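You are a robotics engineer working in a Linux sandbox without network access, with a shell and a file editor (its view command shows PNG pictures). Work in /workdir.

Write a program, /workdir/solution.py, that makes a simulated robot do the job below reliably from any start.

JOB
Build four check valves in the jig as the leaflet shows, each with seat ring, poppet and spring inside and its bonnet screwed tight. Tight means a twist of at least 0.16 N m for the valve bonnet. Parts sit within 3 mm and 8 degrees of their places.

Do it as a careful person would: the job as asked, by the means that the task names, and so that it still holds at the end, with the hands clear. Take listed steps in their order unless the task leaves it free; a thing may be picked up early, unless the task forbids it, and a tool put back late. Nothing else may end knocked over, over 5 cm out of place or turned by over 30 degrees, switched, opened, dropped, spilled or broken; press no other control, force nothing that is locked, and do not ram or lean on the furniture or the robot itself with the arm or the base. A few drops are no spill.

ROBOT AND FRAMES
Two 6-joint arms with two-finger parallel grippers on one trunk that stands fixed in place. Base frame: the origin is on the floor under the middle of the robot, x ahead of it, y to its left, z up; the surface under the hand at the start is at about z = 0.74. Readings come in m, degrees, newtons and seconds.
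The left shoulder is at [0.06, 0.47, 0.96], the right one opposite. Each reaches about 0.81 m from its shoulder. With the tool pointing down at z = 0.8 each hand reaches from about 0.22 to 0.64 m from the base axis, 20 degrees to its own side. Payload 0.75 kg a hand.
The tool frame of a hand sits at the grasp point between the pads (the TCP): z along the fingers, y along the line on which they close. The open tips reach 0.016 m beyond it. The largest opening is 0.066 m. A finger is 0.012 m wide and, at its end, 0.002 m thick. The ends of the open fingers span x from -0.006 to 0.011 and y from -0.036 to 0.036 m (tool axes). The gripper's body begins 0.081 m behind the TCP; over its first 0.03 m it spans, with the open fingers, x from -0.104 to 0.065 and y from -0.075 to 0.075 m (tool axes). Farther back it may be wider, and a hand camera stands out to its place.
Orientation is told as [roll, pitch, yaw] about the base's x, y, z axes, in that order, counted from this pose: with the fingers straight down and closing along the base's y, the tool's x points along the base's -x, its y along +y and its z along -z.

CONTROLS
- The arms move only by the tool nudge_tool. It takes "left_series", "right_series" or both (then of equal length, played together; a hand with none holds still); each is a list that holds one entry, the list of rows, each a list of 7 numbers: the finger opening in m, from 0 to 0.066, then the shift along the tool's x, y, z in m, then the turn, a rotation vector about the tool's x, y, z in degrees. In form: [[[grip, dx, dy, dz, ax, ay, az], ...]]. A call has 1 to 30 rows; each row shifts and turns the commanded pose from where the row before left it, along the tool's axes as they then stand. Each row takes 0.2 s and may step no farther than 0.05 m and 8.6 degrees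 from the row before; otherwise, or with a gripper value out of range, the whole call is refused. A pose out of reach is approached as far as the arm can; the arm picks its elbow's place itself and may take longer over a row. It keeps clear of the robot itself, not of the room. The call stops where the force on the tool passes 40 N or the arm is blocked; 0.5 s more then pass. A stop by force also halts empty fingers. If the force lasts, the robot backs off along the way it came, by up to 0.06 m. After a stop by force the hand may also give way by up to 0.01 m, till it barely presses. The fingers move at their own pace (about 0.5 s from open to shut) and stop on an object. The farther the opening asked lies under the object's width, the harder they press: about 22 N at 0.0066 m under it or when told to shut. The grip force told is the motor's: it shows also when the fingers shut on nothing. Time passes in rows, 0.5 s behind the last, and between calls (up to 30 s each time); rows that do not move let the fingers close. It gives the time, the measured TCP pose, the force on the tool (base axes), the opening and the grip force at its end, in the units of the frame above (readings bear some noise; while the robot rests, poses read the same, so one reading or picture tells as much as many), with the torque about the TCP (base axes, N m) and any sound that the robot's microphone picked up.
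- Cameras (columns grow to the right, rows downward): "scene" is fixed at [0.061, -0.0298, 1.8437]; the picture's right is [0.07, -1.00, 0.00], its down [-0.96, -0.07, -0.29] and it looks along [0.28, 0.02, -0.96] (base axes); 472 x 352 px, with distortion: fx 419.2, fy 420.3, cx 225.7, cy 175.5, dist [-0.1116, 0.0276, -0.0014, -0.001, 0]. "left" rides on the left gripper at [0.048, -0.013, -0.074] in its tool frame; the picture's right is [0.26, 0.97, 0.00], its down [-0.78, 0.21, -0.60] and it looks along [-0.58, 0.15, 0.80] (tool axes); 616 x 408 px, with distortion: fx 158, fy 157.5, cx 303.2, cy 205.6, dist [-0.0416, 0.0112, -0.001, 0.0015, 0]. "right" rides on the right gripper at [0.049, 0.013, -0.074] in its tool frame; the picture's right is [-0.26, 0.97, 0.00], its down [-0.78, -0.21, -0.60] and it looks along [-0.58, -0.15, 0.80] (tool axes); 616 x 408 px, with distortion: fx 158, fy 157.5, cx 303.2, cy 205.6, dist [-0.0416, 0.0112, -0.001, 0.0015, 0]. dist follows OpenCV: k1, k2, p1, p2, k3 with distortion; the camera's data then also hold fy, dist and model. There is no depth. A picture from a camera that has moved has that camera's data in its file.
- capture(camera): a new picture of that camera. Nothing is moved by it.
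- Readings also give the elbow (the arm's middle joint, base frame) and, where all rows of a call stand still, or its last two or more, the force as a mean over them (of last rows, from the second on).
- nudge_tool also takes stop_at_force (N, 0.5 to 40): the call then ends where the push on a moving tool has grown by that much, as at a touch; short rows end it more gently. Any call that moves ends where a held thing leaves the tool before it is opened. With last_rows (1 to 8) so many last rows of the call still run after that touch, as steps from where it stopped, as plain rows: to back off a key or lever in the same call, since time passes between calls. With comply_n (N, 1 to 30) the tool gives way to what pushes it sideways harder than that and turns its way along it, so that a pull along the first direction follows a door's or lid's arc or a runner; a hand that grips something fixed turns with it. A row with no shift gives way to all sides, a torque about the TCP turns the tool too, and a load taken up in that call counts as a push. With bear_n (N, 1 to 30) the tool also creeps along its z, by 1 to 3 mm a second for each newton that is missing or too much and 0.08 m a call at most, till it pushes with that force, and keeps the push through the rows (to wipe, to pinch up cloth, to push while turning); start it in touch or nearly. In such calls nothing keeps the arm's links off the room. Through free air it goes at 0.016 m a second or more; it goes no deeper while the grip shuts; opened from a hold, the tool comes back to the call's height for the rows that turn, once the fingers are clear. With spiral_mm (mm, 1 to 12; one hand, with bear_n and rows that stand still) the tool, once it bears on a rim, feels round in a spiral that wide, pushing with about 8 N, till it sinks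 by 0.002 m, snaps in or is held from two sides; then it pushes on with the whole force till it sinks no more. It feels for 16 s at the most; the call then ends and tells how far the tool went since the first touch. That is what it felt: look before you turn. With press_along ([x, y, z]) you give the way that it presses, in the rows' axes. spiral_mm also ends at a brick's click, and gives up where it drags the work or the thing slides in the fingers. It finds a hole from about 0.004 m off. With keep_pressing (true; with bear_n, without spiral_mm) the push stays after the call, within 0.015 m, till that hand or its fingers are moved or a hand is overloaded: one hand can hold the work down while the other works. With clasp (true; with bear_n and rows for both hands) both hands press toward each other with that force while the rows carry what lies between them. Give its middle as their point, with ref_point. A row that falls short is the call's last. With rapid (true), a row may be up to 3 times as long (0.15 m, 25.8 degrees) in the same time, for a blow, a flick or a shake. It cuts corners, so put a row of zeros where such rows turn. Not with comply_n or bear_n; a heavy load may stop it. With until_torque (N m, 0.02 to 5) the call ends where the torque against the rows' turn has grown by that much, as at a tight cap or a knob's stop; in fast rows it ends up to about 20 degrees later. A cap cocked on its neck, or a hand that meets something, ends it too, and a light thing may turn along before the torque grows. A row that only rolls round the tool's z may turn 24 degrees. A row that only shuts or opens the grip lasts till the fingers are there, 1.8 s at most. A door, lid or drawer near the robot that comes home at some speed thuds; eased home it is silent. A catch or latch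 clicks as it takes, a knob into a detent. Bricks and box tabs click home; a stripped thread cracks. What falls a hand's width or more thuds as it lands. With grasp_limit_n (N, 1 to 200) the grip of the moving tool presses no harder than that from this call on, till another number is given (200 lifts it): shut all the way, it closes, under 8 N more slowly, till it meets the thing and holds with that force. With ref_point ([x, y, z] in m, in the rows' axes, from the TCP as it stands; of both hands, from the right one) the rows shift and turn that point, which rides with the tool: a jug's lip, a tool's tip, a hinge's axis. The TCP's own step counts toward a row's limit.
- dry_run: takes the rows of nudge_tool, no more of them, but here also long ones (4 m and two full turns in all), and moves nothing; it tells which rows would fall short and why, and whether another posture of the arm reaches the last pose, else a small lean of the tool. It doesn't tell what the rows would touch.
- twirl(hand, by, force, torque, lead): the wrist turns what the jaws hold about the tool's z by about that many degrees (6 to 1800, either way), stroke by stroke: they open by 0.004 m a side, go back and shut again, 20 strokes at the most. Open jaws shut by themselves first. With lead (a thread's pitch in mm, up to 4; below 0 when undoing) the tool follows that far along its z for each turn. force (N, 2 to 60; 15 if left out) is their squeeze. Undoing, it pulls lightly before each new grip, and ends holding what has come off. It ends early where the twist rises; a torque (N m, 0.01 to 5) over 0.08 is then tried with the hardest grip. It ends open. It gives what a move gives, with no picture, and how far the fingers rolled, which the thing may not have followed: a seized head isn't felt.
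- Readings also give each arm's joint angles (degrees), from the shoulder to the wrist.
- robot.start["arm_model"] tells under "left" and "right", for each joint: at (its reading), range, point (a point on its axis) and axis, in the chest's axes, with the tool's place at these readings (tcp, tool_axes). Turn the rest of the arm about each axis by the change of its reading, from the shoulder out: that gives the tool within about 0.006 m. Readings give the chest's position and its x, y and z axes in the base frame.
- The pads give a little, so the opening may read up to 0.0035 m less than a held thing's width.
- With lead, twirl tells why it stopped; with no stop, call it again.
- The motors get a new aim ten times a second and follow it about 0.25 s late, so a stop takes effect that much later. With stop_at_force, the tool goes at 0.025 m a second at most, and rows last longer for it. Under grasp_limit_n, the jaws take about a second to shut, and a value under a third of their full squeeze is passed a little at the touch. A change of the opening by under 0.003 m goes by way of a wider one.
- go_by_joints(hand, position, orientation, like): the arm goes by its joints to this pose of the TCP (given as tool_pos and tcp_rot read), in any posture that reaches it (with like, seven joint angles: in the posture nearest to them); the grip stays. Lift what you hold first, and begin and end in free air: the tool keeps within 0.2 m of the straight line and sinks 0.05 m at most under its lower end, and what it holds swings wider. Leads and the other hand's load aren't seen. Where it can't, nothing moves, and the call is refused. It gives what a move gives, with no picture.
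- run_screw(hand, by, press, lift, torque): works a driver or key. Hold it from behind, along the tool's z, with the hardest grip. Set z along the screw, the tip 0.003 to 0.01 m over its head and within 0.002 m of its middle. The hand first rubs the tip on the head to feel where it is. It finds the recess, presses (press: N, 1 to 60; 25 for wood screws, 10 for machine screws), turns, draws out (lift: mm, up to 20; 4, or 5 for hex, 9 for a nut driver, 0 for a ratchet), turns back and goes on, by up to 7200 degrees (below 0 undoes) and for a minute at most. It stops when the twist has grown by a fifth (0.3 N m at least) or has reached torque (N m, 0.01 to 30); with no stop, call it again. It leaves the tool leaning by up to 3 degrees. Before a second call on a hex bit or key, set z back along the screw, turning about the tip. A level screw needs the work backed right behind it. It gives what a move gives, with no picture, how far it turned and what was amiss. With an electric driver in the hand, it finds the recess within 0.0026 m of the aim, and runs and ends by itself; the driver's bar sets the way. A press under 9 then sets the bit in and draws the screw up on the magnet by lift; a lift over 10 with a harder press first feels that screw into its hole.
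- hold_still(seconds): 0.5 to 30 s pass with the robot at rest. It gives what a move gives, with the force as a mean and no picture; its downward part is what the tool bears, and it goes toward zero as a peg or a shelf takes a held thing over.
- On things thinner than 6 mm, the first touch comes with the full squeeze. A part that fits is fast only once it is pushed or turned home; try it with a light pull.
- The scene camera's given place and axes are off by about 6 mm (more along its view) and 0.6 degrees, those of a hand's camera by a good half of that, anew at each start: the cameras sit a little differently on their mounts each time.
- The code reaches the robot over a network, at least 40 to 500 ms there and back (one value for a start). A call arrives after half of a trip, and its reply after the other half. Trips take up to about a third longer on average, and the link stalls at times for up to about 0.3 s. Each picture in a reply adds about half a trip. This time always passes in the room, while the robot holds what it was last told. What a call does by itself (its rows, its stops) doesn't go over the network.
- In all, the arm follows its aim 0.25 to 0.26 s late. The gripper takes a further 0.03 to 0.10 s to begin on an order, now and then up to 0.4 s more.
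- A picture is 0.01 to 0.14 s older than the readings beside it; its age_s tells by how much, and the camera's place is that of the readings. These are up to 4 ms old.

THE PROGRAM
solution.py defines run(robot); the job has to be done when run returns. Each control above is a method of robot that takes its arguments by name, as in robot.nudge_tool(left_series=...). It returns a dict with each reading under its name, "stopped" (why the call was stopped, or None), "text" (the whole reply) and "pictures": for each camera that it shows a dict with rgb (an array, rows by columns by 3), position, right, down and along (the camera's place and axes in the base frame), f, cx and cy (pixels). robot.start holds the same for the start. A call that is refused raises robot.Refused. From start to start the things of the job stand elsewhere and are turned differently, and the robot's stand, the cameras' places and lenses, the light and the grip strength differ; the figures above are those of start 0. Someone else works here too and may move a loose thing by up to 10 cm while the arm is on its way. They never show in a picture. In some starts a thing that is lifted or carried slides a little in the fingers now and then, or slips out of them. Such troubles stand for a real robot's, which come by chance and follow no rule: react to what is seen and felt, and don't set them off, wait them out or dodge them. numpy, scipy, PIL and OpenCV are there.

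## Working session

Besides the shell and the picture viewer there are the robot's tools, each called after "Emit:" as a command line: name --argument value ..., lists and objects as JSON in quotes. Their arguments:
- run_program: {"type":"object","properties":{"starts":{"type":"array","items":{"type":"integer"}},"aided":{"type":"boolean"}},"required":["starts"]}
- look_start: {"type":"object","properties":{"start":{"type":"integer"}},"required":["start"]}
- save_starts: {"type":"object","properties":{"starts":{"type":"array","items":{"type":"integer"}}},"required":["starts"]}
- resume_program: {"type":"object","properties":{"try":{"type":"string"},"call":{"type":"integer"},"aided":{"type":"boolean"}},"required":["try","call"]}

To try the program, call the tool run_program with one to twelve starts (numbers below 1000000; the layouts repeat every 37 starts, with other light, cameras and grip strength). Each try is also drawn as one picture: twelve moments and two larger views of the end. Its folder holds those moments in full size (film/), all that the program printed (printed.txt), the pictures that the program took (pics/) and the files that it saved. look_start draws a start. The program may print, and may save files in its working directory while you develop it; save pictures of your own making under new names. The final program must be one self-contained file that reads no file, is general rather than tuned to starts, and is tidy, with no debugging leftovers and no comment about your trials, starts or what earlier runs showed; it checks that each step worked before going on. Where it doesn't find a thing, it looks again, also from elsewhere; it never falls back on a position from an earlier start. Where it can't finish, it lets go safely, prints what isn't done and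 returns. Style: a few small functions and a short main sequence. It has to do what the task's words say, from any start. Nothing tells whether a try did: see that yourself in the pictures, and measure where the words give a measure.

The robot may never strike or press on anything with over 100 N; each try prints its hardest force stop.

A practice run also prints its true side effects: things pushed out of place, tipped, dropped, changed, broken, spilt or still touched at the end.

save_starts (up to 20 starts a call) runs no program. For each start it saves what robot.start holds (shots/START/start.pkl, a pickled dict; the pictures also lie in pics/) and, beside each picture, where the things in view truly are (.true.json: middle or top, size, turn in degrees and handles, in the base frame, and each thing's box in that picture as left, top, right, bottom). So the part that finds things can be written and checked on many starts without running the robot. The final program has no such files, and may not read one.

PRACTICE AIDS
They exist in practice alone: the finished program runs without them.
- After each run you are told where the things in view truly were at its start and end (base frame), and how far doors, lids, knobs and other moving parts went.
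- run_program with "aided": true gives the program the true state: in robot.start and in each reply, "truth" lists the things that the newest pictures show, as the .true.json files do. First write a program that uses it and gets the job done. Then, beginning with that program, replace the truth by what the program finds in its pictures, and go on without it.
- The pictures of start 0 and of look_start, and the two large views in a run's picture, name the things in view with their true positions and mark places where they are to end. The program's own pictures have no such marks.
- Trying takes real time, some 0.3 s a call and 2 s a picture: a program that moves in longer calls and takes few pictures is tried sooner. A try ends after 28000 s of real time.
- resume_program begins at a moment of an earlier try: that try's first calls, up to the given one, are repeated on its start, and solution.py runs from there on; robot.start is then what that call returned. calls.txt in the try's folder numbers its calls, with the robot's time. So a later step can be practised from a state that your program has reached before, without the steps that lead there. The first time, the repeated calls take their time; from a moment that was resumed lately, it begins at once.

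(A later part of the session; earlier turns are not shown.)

View /workdir/v/a.png

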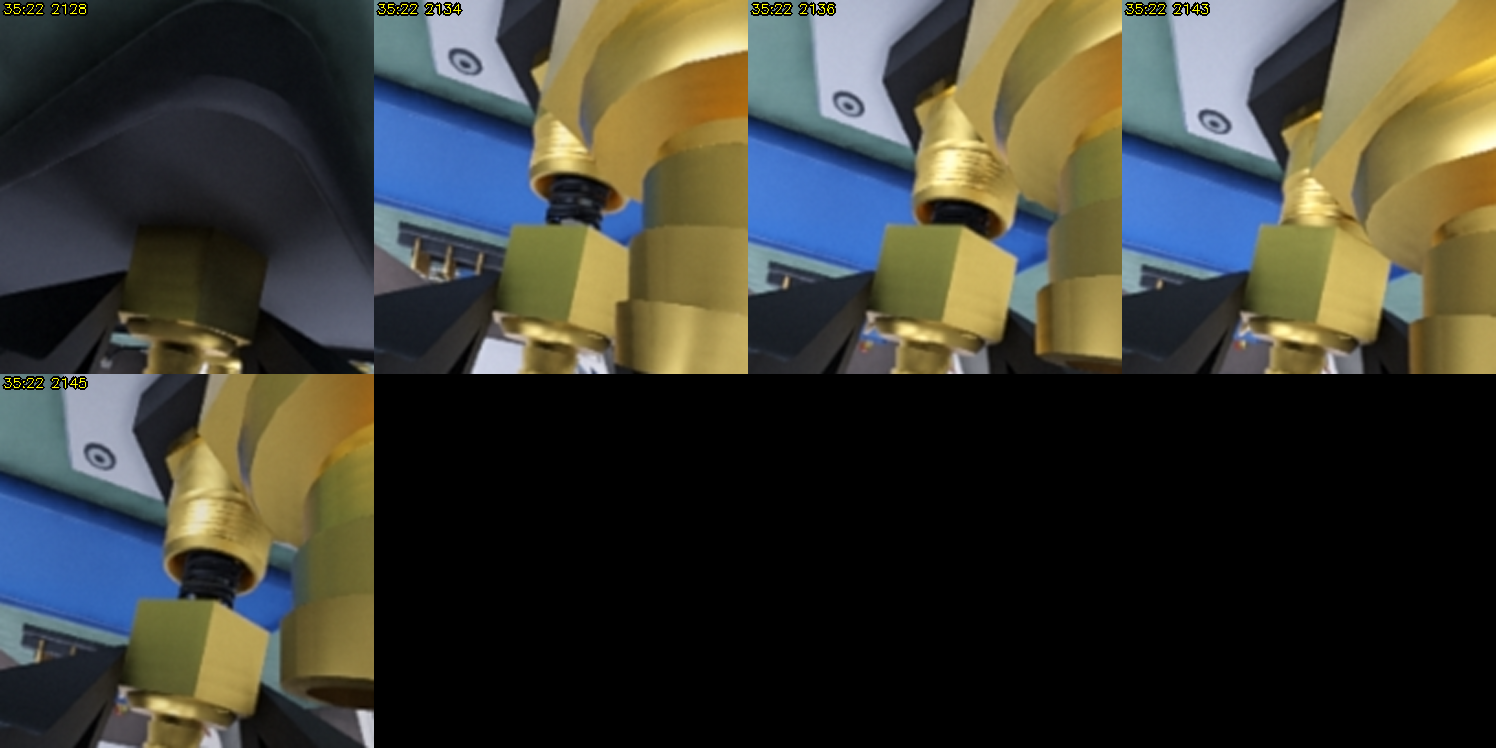

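```bash
cd /workdir && ls src && wc -l src/*.py logwrap.py && cat mk.sh && cat src/a*.py src/b*.py
```

```text
a_geometry.py
b_view.py
c_hand.py
d_calibrate.py
e_parts.py
f_bench.py
g_steps.py
  120 src/a_geometry.py
  123 src/b_view.py
  207 src/c_hand.py
  140 src/d_calibrate.py
  220 src/e_parts.py
  166 src/f_bench.py
  548 src/g_steps.py
  115 logwrap.py
 1639 total
#!/bin/bash
# mk.sh [run step]: development build, optionally resuming at a step of an earlier run
cd /workdir; cat src/[a-y]_*.py > solution.py
if [ -n "$1" ]; then python - "$1" "$2" <<'P'
import sys,pickle,base64
L=pickle.load(open(sys.argv[1]+'/log.pkl','rb'))
c=[r['note'] for n,k,r in L if n=='note' and r['note'][:2]==('checkpoint',sys.argv[2])][-1]
open('solution.py','a').write('\nSTATE=%r\nSKIP=%r\nBASE=%d\n'%(base64.b64encode(c[3]).decode(),c[1],c[2])); print('resume at call',c[2])
P
fi
[ -n "$EXP" ] && cat $EXP >> solution.py
cat logwrap.py >> solution.py
import itertools

import cv2
import numpy as np
from scipy.spatial.transform import Rotation

MM = 1e-3
UP = np.array([0.0, 0.0, 1.0])
TABLE = 0.74
SHOULDER = {"left": np.array([0.06, 0.47, 0.96]), "right": np.array([0.06, -0.47, 0.96])}
UPPER_ARM, ELBOW_BEND, FOREARM, WRIST = np.hypot(0.06, 0.3), np.arctan2(0.06, 0.3), 0.3, 0.1994
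FINGERS_DOWN = np.diag([-1.0, 1.0, -1.0])


class Stuck(Exception):
    """A step that could not be done."""


class Mishap(Exception):
    """Something went otherwise than planned, so the step is begun again."""


class Stopped(Mishap):
    """The robot ended a move early."""


# ---------------------------------------------------------------- geometry

def frame(position=(0, 0, 0), turn=(0, 0, 0)):
    """A 4 x 4 pose from a position and a rotation vector."""
    pose = np.eye(4)
    pose[:3, :3], pose[:3, 3] = cv2.Rodrigues(np.array(turn, float))[0], position
    return pose


def vector(pose):
    return np.r_[pose[:3, 3], Rotation.from_matrix(pose[:3, :3]).as_rotvec()]


def at(pose, points):
    return np.asarray(points) @ pose[:3, :3].T + pose[:3, 3]


inv = np.linalg.inv
norm = np.linalg.norm


def unit(v):
    return v / np.maximum(norm(v, axis=-1, keepdims=True), 1e-12)


def apart_by(a, b):
    """The level distance between two points."""
    return norm(a[:2] - b[:2])


def between(a, b, metres, degrees, least=1):
    """Poses from a (left out) to b in even steps no longer than given."""
    d = vector(inv(a) @ b)
    n = int(max(least, np.ceil(norm(d[:3]) / metres), np.ceil(np.degrees(norm(d[3:])) / degrees)))
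    return [a @ frame(d[:3] * k / n, d[3:] * k / n) for k in range(1, n + 1)]


def box_points(x, y, z, step):
    """A grid of points in a box whose bounds are given in mm."""
    axes = [np.linspace(a, b, 1 + int(np.ceil(abs(b - a) / step))) for a, b in (x, y, z)]
    return np.stack(np.meshgrid(*axes), -1).reshape(-1, 3) * MM


def leaning(position, lean, heading):
    """A tool pose with level closing line whose fingers lean out towards heading (degrees)."""
    return frame(position, np.radians(heading) * UP) @ frame(turn=[0, np.radians(180 - lean), 0])


def yaw_of(pose):
    return np.degrees(np.arctan2(pose[1, 0], pose[0, 0]))


def heading_of(tool):
    return np.degrees(np.arctan2(-tool[0, 1], tool[1, 1]))


def lean_of(tool):
    return np.degrees(np.arctan2(-tool[2, 0], -tool[2, 2]))


def sixth(degrees):
    """The least turn that a six-sided thing cannot tell from this one."""
    return (degrees + 30) % 60 - 30


def forward(side, joints):
    pose = frame(SHOULDER[side])
    for angle, axis, link in zip(joints, (2, 1, 1, 2, 1, 2), ([0, 0, 0], [0, 0, 0], [0.06, 0, 0.3],
                                                              [0, 0, FOREARM], [0, 0, 0], [0, 0, 0])):
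        pose = pose @ frame(link, np.eye(3)[axis] * angle)
    return pose @ frame([0, 0, WRIST])


def inverse(side, pose):
    """The six joint angles, elbow up, that bring the tool to a pose."""
    wrist = pose[:3, 3] - WRIST * pose[:3, 2] - SHOULDER[side]
    out, span, waist = np.hypot(*wrist[:2]), norm(wrist), np.arctan2(wrist[1], wrist[0])
    upper = np.arctan2(out, wrist[2]) - np.arccos(
        np.clip((UPPER_ARM ** 2 + span ** 2 - FOREARM ** 2) / (2 * UPPER_ARM * span), -1, 1))
    fore = np.arctan2(out - UPPER_ARM * np.sin(upper), wrist[2] - UPPER_ARM * np.cos(upper))
    rest = frame(turn=[0, -fore, 0]) @ frame(turn=-waist * UP) @ pose
    return np.array([waist, upper - ELBOW_BEND, fore - upper + ELBOW_BEND, np.arctan2(rest[1, 2], rest[0, 2]),
                     np.arccos(rest[2, 2]), np.arctan2(rest[2, 1], -rest[2, 0])])


def least_squares(errors, x, spread, prior=0, scale=None, rounds=3):
    """Gauss-Newton with a normal prior; errors beyond scale count less. Gives x and its information."""
    for _ in range(rounds):
        e = errors(x)
        slope = np.array([(errors(x + d) - e) / 1e-6 for d in np.eye(len(x)) * 1e-6])
        weighted = slope if scale is None else slope / (1 + (e / scale) ** 2)
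        information = weighted @ slope.T + np.diag(np.power(spread, -2.0))
        x = x - np.linalg.solve(information, weighted @ e + (x - prior) / np.square(spread))
    return x, information


# ---------------------------------------------------------------- pictures and edge models

class View:
    """A hand camera's picture, the camera's pose, and the pixels that show nothing useful."""

    def __init__(self, picture, pose):
        self.rgb, self.pose = picture["rgb"].astype(np.float32), pose
        self.focal = np.array([picture["f"], picture["fy"]])
        self.centre = np.array([picture["cx"], picture["cy"]])
        self.lens = np.array(picture["dist"], float)
        self.hidden = np.zeros(self.rgb.shape[:2], np.uint8)

    def pixel(self, points, pose=None):
        """Where points show that are given in the world, or in a frame with this pose in the camera's."""
        p = at(inv(self.pose) if pose is None else pose, points)
        x, y = np.moveaxis(np.clip(p[..., :2] / np.maximum(p[..., 2:], MM), -3, 3), -1, 0)
        (k1, k2, p1, p2), r = self.lens[:4], x * x + y * y
        bend = 1 + k1 * r + k2 * r * r
        return self.centre + self.focal * np.stack([x * bend + 2 * p1 * x * y + p2 * (r + 2 * x * x),
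                                                    y * bend + 2 * p2 * x * y + p1 * (r + 2 * y * y)], -1)

    def shows(self, pixels):
        i = np.round(pixels).astype(int)
        inside = np.clip(i, 3, np.array(self.hidden.shape[::-1]) - 4)
        return (i == inside).all(-1) & (self.hidden[inside[..., 1], inside[..., 0]] == 0)

    def hide(self, points, pose=None, margin=2):
        hull = cv2.convexHull(np.round(self.pixel(points, pose)).astype(np.int32))
        cv2.fillConvexPoly(self.hidden, hull, 1)
        cv2.polylines(self.hidden, [hull], True, 1, 2 * margin + 1)

    def normals(self, edges, pose):
        """The pixels of edge points and the outward direction across the edge at each."""
        pixels = self.pixel(edges[:, :3], pose)
        along = unit(self.pixel(edges[:, :3] + 1e-4 * edges[:, 3:6], pose) - pixels)
        outward = self.pixel(edges[:, :3] + 1e-4 * edges[:, 6:9], pose) - pixels
        across = np.c_[along[:, 1], -along[:, 0]]
        return pixels, across * np.where((outward * across).sum(1) < 0, -1, 1)[:, None]


def sample(image, pixels):
    pixels = pixels.astype(np.float32)
    return cv2.remap(image, pixels[..., 0], pixels[..., 1], cv2.INTER_CUBIC, borderMode=cv2.BORDER_REPLICATE)


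def steps_across(image, pixels, across, reach):
    """Offsets up to reach pixels along each direction, and the image's rise (or change of colour) there.

    Steps are placed in linear light, where blur does not shift them, and sized in grey levels."""
    offsets = np.arange(-reach - 1, reach + 1.1, 0.5)
    light = sample(image ** 2.2, pixels[:, None] + across[:, None] * offsets[:, None])
    level = np.maximum(light.mean(1, keepdims=True), 20 ** 2.2)
    rise = (light[:, 2:] - light[:, :-2]) / (2.2 * level ** (1.2 / 2.2))
    return offsets[1:-1], rise if image.ndim == 2 else norm(rise, axis=2)


def nearest_step(offsets, strength):
    """For each line the offset and strength of the strongest step, near ones preferred."""
    before, here, after = strength[:, :-2], strength[:, 1:-1], strength[:, 2:]
    peaks = here * (here >= before) * (here >= after)
    k = np.arange(len(here)), np.argmax(peaks * np.exp(-(offsets[1:-1] / offsets[-2]) ** 2), 1)
    fine = (before[k] - after[k]) / np.minimum(before[k] - 2 * here[k] + after[k], -1e-6)
    return offsets[1:-1][k[1]] + np.clip(fine / 4, -0.25, 0.25), peaks[k]


def line(a, b, outward, count):
    """Edge points (place, direction, outward side) on a straight edge given in mm."""
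    a, b = np.array(a) * MM, np.array(b) * MM
    return np.c_[np.linspace(a, b, count), np.tile(np.r_[unit(b - a), outward], (count, 1))]


class Shape:
    """A solid of round (48-sided) and six-sided pieces; each is a loop of (radius, height) in mm."""

    def __init__(self, *pieces):
        self.edges = np.vstack([self.edges_of(sides, np.array(loop) * MM) for sides, loop in pieces])
        self.points = self.edges[:, :3]
        self.sections = []
        for sides, loop in pieces:
            section = np.zeros((260, 160), np.uint8)
            cv2.fillPoly(section, [np.round(np.array(loop) * 64).astype(np.int32)], 1, shift=4)
            self.sections.append((sides, cv2.erode(section, np.ones((3, 3))) > 0))

    @staticmethod
    def edges_of(sides, loop):
        """Rows of place, direction, the two faces' normals and kind (0 smooth, 1 ridge, 2 groove)."""
        angle = np.arange(sides) * 2 * np.pi / sides
        out, round_ = np.c_[np.cos(angle), np.sin(angle), 0 * angle], np.c_[-np.sin(angle), np.cos(angle), 0 * angle]
        half, run = np.tan(np.pi / sides), np.roll(loop, -1, 0) - loop
        faces = [dz * out - dr * UP for dr, dz in unit(run)]
        rows = []
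        for j, (r, z) in enumerate(loop):
            ridge = run[j - 1, 0] * run[j, 1] > run[j - 1, 1] * run[j, 0]
            for f in (np.linspace(-0.8, 0.8, 8) if sides == 6 else [0]) if r else []:
                rows.append(np.c_[r * (out + f * half * round_) + z * UP, round_, faces[j - 1], faces[j],
                                  np.full(sides, 1 if ridge else 2)])
            count = int(run[j, 1] / (1.3 * MM))
            for f in (np.arange(count) + 0.5) / max(count, 1):
                corner, (r1, z1) = out + half * round_, loop[j] + f * run[j]
                rows.append(np.c_[r1 * corner + z1 * UP, unit(run[j, 0] * corner + run[j, 1] * UP), faces[j],
                                  np.roll(faces[j], -1, 0), np.full(sides, sides == 6)])
        return np.vstack(rows)

    def blocks(self, points, direction):
        """Which rays from these points along these directions run into the solid."""
        p = points[:, None] + unit(direction)[:, None] * (np.arange(1, 60, 1.3) * MM)[:, None]
        x, y, row = np.abs(p[..., 0]), np.abs(p[..., 1]), np.clip(p[..., 2] * 4000 + 0.5, -1, 259).astype(int)
        hit = np.zeros(len(points), bool)
        for sides, section in self.sections:
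            radius = np.maximum(x, 0.5 * x + 0.866 * y) if sides == 6 else np.hypot(x, y)
            hit |= (section[row, np.minimum(radius * 4000 + 0.5, 159).astype(int)] & (p[..., 2] > 0)).any(1)
        return hit

    def seen_from(self, eye):
        """The edges in sight (place, direction, outward side), and which of them lie on the outline."""
        e = self.edges
        first, second = (((eye - e[:, :3]) * e[:, k:k + 3]).sum(1) > 0 for k in (6, 9))
        keep = np.where(first ^ second, e[:, 12] < 2, first & (e[:, 12] > 0))
        keep[keep] = ~self.blocks(e[keep, :3], eye - e[keep, :3])
        e, rim = e[keep], (first ^ second)[keep]
        return np.c_[e[:, :6], e[:, 6:9] + e[:, 9:12]], rim & ~self.blocks(e[:, :3], e[:, :3] - eye)
```

```bash
cd /workdir && cat src/c*.py src/d*.py
```

```text
# ---------------------------------------------------------------- the arms

OPEN = 0.066
FINGER_EDGES = np.vstack([line((-2, 0.4, 13), (-23.4, 6.3, -46), (-1, 0, 0), 30),
                          line((0, 0.1, 16), (7, 0.1, 16), (0, 0, 1), 6),
                          line((9.2, 3.9, 13), (18, 22.2, -30), (1, 1, 0), 26),
                          line((8.6, 4.9, -32), (10.3, 5.8, -41), (-1, 0, 0), 5),
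                          line((11, 7.2, -54.8), (17, 7.2, -54.8), (0, 0, 1), 6)])
FINGER_BLOCKS = np.array([[(-1, 0, 16), (8.5, 0, 16), (-1, 2.6, 16), (8.6, 2.6, 16),
                           (-25, 6.5, -50), (-25, 30, -50), (20, 6, -42), (20.5, 27.5, -42)],
                          [(20, 6, -41), (20, 31, -41), (28, 7, -48), (28, 34, -48),
                           (-26, 7, -53), (-20, 8, -80), (30, 7, -75), (30, 45, -75)]]) * MM
TIP = np.array([5.5, 0, 16]) * MM
JOINT_FRICTION = np.radians([0.16, 1.2, 0.33, 0.1, 0.11, 0.1])
JOINT_SAG = np.radians([0, -1.5, -0.4, 0, 0, 0])
JOINT_SLACK = np.radians([0.05, 0.1, 0.2, 0.25, 0.25, 0.3])


def both_fingers(points, opening):
    """Rows that start with a point on one finger, for both fingers at this opening."""
    moved = points + np.eye(points.shape[-1])[1] * opening / 2
    return np.concatenate([moved, moved * np.resize([1, -1, 1], points.shape[-1])])


class Hand:
    """One arm. Its poses are true ones: the readings corrected by what its camera has seen."""

    def __init__(self, robot, side):
        self.robot, self.side, self.sign = robot, side, 1 if side == "left" else -1
        self.reading, self.grip = robot.start, OPEN
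        self.aim = self.read_pose()
        self.told_mount = inv(self.aim) @ self.camera_pose(robot.start["pictures"][side])
        self.mount = frame([0.049, -0.013 * self.sign, -0.074])
        self.mount[:3, :3] = self.told_mount[:3, :3]
        self.bend, self.offset = np.zeros(9), np.eye(4)
        self.load, self.origin, self.adrift = None, None, False
        self.trim, self.posture = np.zeros(6), self.read("joint angles").tolist()

    @staticmethod
    def camera_pose(picture):
        pose = frame(picture["position"])
        pose[:3, :3] = Rotation.from_matrix(np.c_[picture["right"], picture["down"], picture["along"]]).as_matrix()
        return pose

    def read(self, name):
        return np.array(self.reading[f"{self.side}_{name}"])

    def read_pose(self):
        pose = frame(self.read("tool_pos"))
        pose[:3, :3] = Rotation.from_euler("xyz", self.read("tcp_rot"), degrees=True).as_matrix() @ FINGERS_DOWN
        return pose

    def model(self, joints, bend):
        """The tool's pose at these joint readings, given the joints' offsets and the shoulder's."""
        return self.offset @ frame(bend[6:]) @ forward(self.side, joints + bend[:6])

    def joints_for(self, pose):
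        return inverse(self.side, frame(-self.bend[6:]) @ inv(self.offset) @ pose) - self.bend[:6]

    def aim_for(self, joints, sliding=0):
        """The pose to command for these joint angles: it leads them by their sag and, as they slide, by their friction."""
        lead = JOINT_SAG + sliding * JOINT_FRICTION
        lead[1] *= norm((at(forward(self.side, joints), -0.1 * UP) - SHOULDER[self.side])[:2]) / 0.5
        return forward(self.side, joints + lead + self.trim)

    def reaches(self, pose, spare=1.0):
        """Whether the arm gets there with its elbow and wrist well bent; plans keep some room to spare."""
        if norm(pose[:3, 3] - WRIST * pose[:3, 2] - SHOULDER[self.side] - self.bend[6:]) > 0.596 - 0.008 * spare:
            return False
        joints = np.degrees(self.joints_for(pose))
        return (joints[1] < 68.5 - 2 * spare and abs(joints[3]) < 120 - 25 * spare
                and 8 + 7 * spare < joints[4] < 112 - 12 * spare and abs(joints[5]) < 165 - 10 * spare)

    @property
    def joints(self):
        return inverse(self.side, self.read_pose())

    @property
    def pose(self):
        return self.model(self.joints, self.bend)

    @property
    def width(self):
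        return float(self.read("gripper_width"))

    def look(self):
        picture = self.robot.capture(camera=self.side)["pictures"][self.side]
        joints = inverse(self.side, self.camera_pose(picture) @ inv(self.told_mount))
        view = View(picture, self.model(joints, self.bend) @ self.mount)
        view.joints, view.opening = joints, self.width
        self.hide_fingers(view)
        return view

    def hide_fingers(self, view):
        view.hidden[:] = 0
        view.hidden[340:] = 1
        for block in both_fingers(FINGER_BLOCKS, view.opening):
            view.hide(block, inv(self.mount))

    def send(self, aims, rests=0, **options):
        """Step the commanded pose through these aims, then rest for some rows."""
        rows = []
        for aim in aims:
            for pose in between(self.aim, aim, 0.048, 8.4):
                step = vector(inv(self.aim) @ pose)
                shift, turn = step[:3].round(4), np.degrees(step[3:]).round(2)
                rows.append([self.grip, *shift.tolist(), *turn.tolist()])
                self.aim = self.aim @ frame(shift, np.radians(turn))
        rows += [[self.grip, 0, 0, 0, 0, 0, 0]] * rests
        for k in range(0, len(rows), 30):
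            self.reading = self.robot.nudge_tool(**{f"{self.side}_series": [rows[k:k + 30]]}, **options)
            if self.reading["stopped"]:
                self.aim, self.adrift = self.read_pose(), True
                raise Stopped(self.reading["stopped"])

    def jump(self, pose):
        """Go by the joints through free air, which also tells the commanded pose exactly."""
        self.trim, self.adrift = np.zeros(6), False
        self.aim = self.aim_for(self.joints_for(pose))
        angles = Rotation.from_matrix(self.aim[:3, :3] @ FINGERS_DOWN).as_euler("xyz", degrees=True)
        try:
            self.reading = self.robot.go_by_joints(hand=self.side, position=self.aim[:3, 3].tolist(),
                                                   orientation=angles.tolist(), like=self.posture)
        except self.robot.Refused:
            self.aim = self.aim_for(self.joints)

    def rise(self, height):
        """Go straight up. After a stop only plain steps are safe, until a jump has told the commanded pose anew."""
        if self.adrift:
            self.send(between(self.aim, frame(max(height, 0.06) * UP) @ self.aim, 0.012, 6))
            self.jump(self.pose)
        else:
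            self.steer([self.joints_for(pose) for pose in between(self.pose, frame(height * UP) @ self.pose, 0.008, 6)])

    def steer(self, way, learn=0.5, rests=0, boldness=1, **options):
        """Go through these joint angles, and learn from what is missed at the end."""
        joints, sliding, aims = self.joints, 0, []
        for wanted in way:
            joints, sliding = wanted, np.clip(sliding + (wanted - joints) / JOINT_SLACK, -1, 1)
            aims.append(self.aim_for(joints, boldness * sliding))
        self.send(between(self.aim, aims[0], 0.048, 8.4, 4) + aims[1:], rests, **options)
        if np.abs(joints - self.joints).max() > np.radians(12):
            self.aim, self.adrift = self.read_pose(), True
            raise Mishap(f"the {self.side} arm did not get where it was sent")
        self.trim = np.clip(self.trim + learn * np.clip(joints - self.joints, -0.02, 0.02), -0.03, 0.03)

    def move(self, *goals, pace=0.02, **options):
        """Go straight from goal to goal."""
        if not all(self.reaches(goal, 0) for goal in goals):
            raise Mishap(f"the way is out of the {self.side} arm's reach")
        poses = [pose for a, b in zip((self.pose, *goals), goals) for pose in between(a, b, pace, 6)]
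        self.steer([self.joints_for(pose) for pose in poses], **options)
        if self.load and abs(self.width - self.load.width) > 2.5 * MM:
            raise Mishap(f"the {self.load.kind.name} has slid in the fingers")

    def settle(self, goal, level=0.7 * MM, height=1.5 * MM, tries=8):
        """Move until the fingertips are that near to where the goal puts them."""
        for attempt in range(tries):
            self.move(goal, learn=0.3, boldness=1 - 0.03 * attempt)
            miss = at(self.pose, TIP) - at(goal, TIP)
            if norm(miss[:2]) < level and abs(miss[2]) < height:
                return True
        return False

    def step(self, drop, shift=None):
        """Go down by the shoulder, and shift the fingertips by the wrist; the stiff elbow and waist keep still.

        The wrist heeds a small turn only along with a larger one, so the tool then rolls to and fro."""
        wrist = at(self.aim, -WRIST * UP)
        arm = wrist - SHOULDER[self.side]
        aim = frame(drop * np.r_[arm[:2] * arm[2] / (arm[:2] @ arm[:2]), -1]) @ self.aim
        if shift is None:
            return self.send([aim])
        lever = at(self.aim, TIP) - wrist
        turn = np.cross(lever, np.r_[shift, -shift @ lever[:2] / lever[2]]) / (lever @ lever)
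        aim = frame(wrist, turn) @ frame(-wrist) @ aim
        self.send([aim @ frame(turn=np.radians(3) * UP), aim])

    def centre(self, point, target, within):
        """Come down until a point of the tool is as low as a target, and shift it until it is that near."""
        for _ in range(8):
            miss = target - at(self.pose, point)
            if norm(miss[:2]) < within and miss[2] > -MM:
                return
            self.step(np.clip(-miss[2], 0, 3 * MM), 0.8 * miss[:2])

    def sink(self, point, height, beyond=0):
        """Lower a point of the tool to a height, or until it rests on something; aiming beyond takes fewer steps."""
        owed = 0
        for _ in range(16):
            before = at(self.pose, point)[2]
            if before < height + 0.7 * MM or owed > 6 * MM:
                return
            drop = np.clip(before - height + beyond - owed, MM, 4 * MM)
            self.step(drop)
            owed = max(0, owed + drop - before + at(self.pose, point)[2])

    def wiggle(self, radius):
        """Go once round a small level circle, keeping up the downward push."""
        angles = np.linspace(0, 2.5 * np.pi, 11)
        self.send([frame(radius * np.array([np.cos(a), np.sin(a), 0])) @ self.aim for a in angles] + [self.aim])

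    def set_grip(self, opening, **options):
        self.grip = float(opening)
        self.send([], 3, **options)


# ---------------------------------------------------------------- the jig, and calibration by it

PLATE = TABLE + 12 * MM
NEST = Shape((6, [(25.05, 0), (25.05, 10.4), (16.55, 10.4), (16.55, 0)]))
NESTS = np.outer([-1.5, -0.5, 0.5, 1.5], [64 * MM, 0, 0])
PLATE_EDGES = np.vstack([line((-128, 49.1 * s, 0), (128, 49.1 * s, 0), (0, -s, 0), 45) for s in (-1, 1)]
                        + [line((133.8 * s, -45, 0), (133.8 * s, 45, 0), (-s, 0, 0), 16) for s in (-1, 1)])


def follow(view, image, edges_at, pose_of, spread, reaches, least):
    """Fit x so that edges, placed in the camera's frame by pose_of(x), lie on rises of the image.

    Gives x, its information and the share of the edge points that found their rise."""
    x = np.zeros(len(spread))
    for reach in reaches:
        edges = edges_at(pose_of(x))
        if len(edges) < 20:
            return x, np.diag(np.power(spread, -2.0)), 0
        pixels, across = view.normals(edges, pose_of(x))
        offset, rise = nearest_step(*steps_across(image, pixels, across, reach))
        weight, found = np.clip(rise / least - 0.5, 0, 1) * 3 / reach, pixels + across * offset[:, None]

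        def errors(y):
            return weight * ((view.pixel(edges[:, :3], pose_of(y)) - found) * across).sum(1)
        x, information = least_squares(errors, x, spread, scale=0.6)
    return x, information, np.mean((weight > 0) & (np.abs(errors(x)) < 0.6 * weight))


def calibrate_mount(hand, views):
    """Find where the camera sits on the gripper from the outline of the open, dark fingers."""
    edges, mount = both_fingers(FINGER_EDGES, views[0].opening), hand.mount
    brightest = np.max([view.rgb.max(2) for view in views], 0)
    x, _, share = follow(views[0], np.sqrt(brightest), lambda pose: edges,
                         lambda x: inv(frame(x[:3]) @ mount @ frame(turn=x[3:])),
                         [4 * MM] * 3 + [0.006] * 3, (14, 10, 6, 4, 2, 2), 0.7)
    hand.mount = frame(x[:3]) @ mount @ frame(turn=x[3:])
    return share


def jig_edges(view, pose):
    """The edges between the dark nests, the bright plate and the table that this view shows."""
    eye, edges = inv(pose)[:3, 3], [PLATE_EDGES]
    for nest in NESTS:
        seen, outline = NEST.seen_from(eye - nest)
        edges.append(seen[outline] + np.r_[nest, np.zeros(6)])
    edges = np.vstack(edges)
    return edges[view.shows(view.pixel(edges[:, :3], pose)) & (at(pose, edges[:, :3])[:, 2] > 0.02)]


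def track_jig(view, pose, reaches=(4, 2, 1.5), spread=(3 * MM, 0.01)):
    """The jig's pose in the camera's frame, refined from a guess, with information and share found."""
    x, information, share = follow(view, view.rgb[..., 0], lambda p: jig_edges(view, p),
                                   lambda x: frame(x[:3], x[3:]) @ pose, np.repeat(spread, 3), reaches, 12)
    return frame(x[:3], x[3:]) @ pose, information, share


def find_jig(view):
    """Look for four dark rings in a row; give the jig's pose in the camera's frame, or None."""
    grid = np.stack(np.meshgrid(np.arange(0.33, 0.7, 2 * MM), np.arange(-0.36, 0.32, 2 * MM), PLATE + 5 * MM), -1)[:, :, 0]
    radius = np.hypot(*np.mgrid[-17:18, -17:18]) * 2
    likeness = cv2.matchTemplate(sample(view.rgb[..., 0], view.pixel(grid)),
                                 np.float32(np.abs(radius - 22) > 6.5), cv2.TM_CCOEFF_NORMED)
    peaks = (likeness == cv2.dilate(likeness, np.ones((15, 15)))) & (likeness > 0.3)
    rings, score, best = grid[17:-17, 17:-17][peaks], likeness[peaks], (0, None)
    for a in rings:
        for b in rings[(np.abs(rings - a - [0, 0.192, 0]) < 0.04).all(1)]:
            gaps = norm(np.linspace(a, b, 4)[:, None] - rings, axis=2)
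            if gaps.min(1).max() < 7 * MM:
                best = max(best, (score[gaps.argmin(1)].sum(), rings[gaps.argmin(1)]), key=lambda c: c[0])
    if best[1] is None:
        return None
    guess = inv(view.pose) @ frame(np.r_[best[1].mean(0)[:2], PLATE], [0, 0, np.pi / 2])
    x, _ = least_squares(lambda x: (view.pixel(NESTS + 5 * MM * UP, frame(x[:3], x[3:]) @ guess)
                                    - view.pixel(best[1])).ravel(), np.zeros(6), [0.02] * 3 + [0.07] * 3)
    pose, _, share = track_jig(view, frame(x[:3], x[3:]) @ guess, (8, 8, 5, 3, 2, 1.5), (0.02, 0.1))
    return pose if share > 0.6 else None


def bearing(hand, point):
    """The direction from a hand's shoulder to a point, in degrees."""
    dx, dy = (point - SHOULDER[hand.side])[:2]
    return np.degrees(np.arctan2(dy, dx))


def tips_at(point, lean, heading):
    return leaning(point, lean, heading) @ frame(-TIP)


def fit_arms(sightings, jig):
    """Fit each arm's bends, and the jig's place, to where the cameras saw the jig."""
    hands = list(dict.fromkeys(hand for hand, *_ in sightings))

    def jig_pose(x):
        return frame([x[0], x[1], PLATE], x[2] * UP)

    def errors(x):
        bends = dict(zip(hands, x[3:].reshape(-1, 9)))
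        return np.concatenate([weight @ vector(inv(hand.model(joints, bends[hand]) @ hand.mount) @ jig_pose(x) @ inv(seen))
                               for hand, joints, seen, weight in sightings])
    x, _ = least_squares(errors, np.r_[jig[:2, 3], vector(jig)[5], np.concatenate([h.bend for h in hands])],
                         np.r_[1e3, 1e3, 1e3, np.tile([0.02, 0.02, 0.03, 0.05, 0.05, 0.05, 2 * MM, 2 * MM, 3 * MM], len(hands))],
                         scale=3)
    for hand, bend in zip(hands, x[3:].reshape(-1, 9)):
        hand.bend = bend
    return jig_pose(x)


def sighting(hand, view, guess, reaches=(8, 5, 3, 2, 1.5)):
    seen, information, share = track_jig(view, guess, reaches, (8 * MM, 0.03))
    spread = inv(information) + np.diag(np.repeat([0.7 * MM, 0.004], 3)) ** 2
    return [(hand, view.joints, seen, np.linalg.cholesky(inv(spread)).T)] if share > 0.55 else []


def calibrate(hand, sightings):
    """Find the jig with this hand's camera and view it from several postures. Gives the jig's pose."""
    s, views = hand.sign, []
    for x, y, lean in ((0.42, 0.07, 35), (0.47, 0.12, 40), (0.38, 0.02, 30), (0.4, 0.16, 45)):
        hand.move(tips_at([x, y * s, 0.93], lean, -25 * s), rests=1)
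        views.append(hand.look())
        seen = find_jig(views[-1])
        if seen is not None:
            break
    else:
        raise Mishap("the jig is not to be seen")
    sightings += sighting(hand, views[-1], seen)
    jig = fit_arms(sightings, views[-1].pose @ seen)
    for back, side, height, lean, heading in ((0.05, 0.06, 0.15, 30, -45), (0.02, 0.1, 0.14, 32, -75), (0.04, 0.05, 0.12, 35, -15),
                                              (0.15, 0.2, 0.15, 45, -25), (0.06, 0.16, 0.13, 25, -40), (0.03, 0.07, 0.11, 30, -45)):
        pose = tips_at(jig[:3, 3] + [-back, side * s, height], lean, heading * s)
        while not hand.reaches(pose, 0.3):
            pose = frame([-0.01, 0.01 * s, 0]) @ pose
        hand.move(pose, rests=1)
        views.append(hand.look())
        sightings += sighting(hand, views[-1], inv(views[-1].pose) @ jig)
        jig = fit_arms(sightings, jig)
    if calibrate_mount(hand, views) < 0.5 or sum(h is hand for h, *_ in sightings) < 4:
        raise Mishap(f"the {hand.side} camera could not be calibrated")
    return fit_arms(sightings, jig)
```

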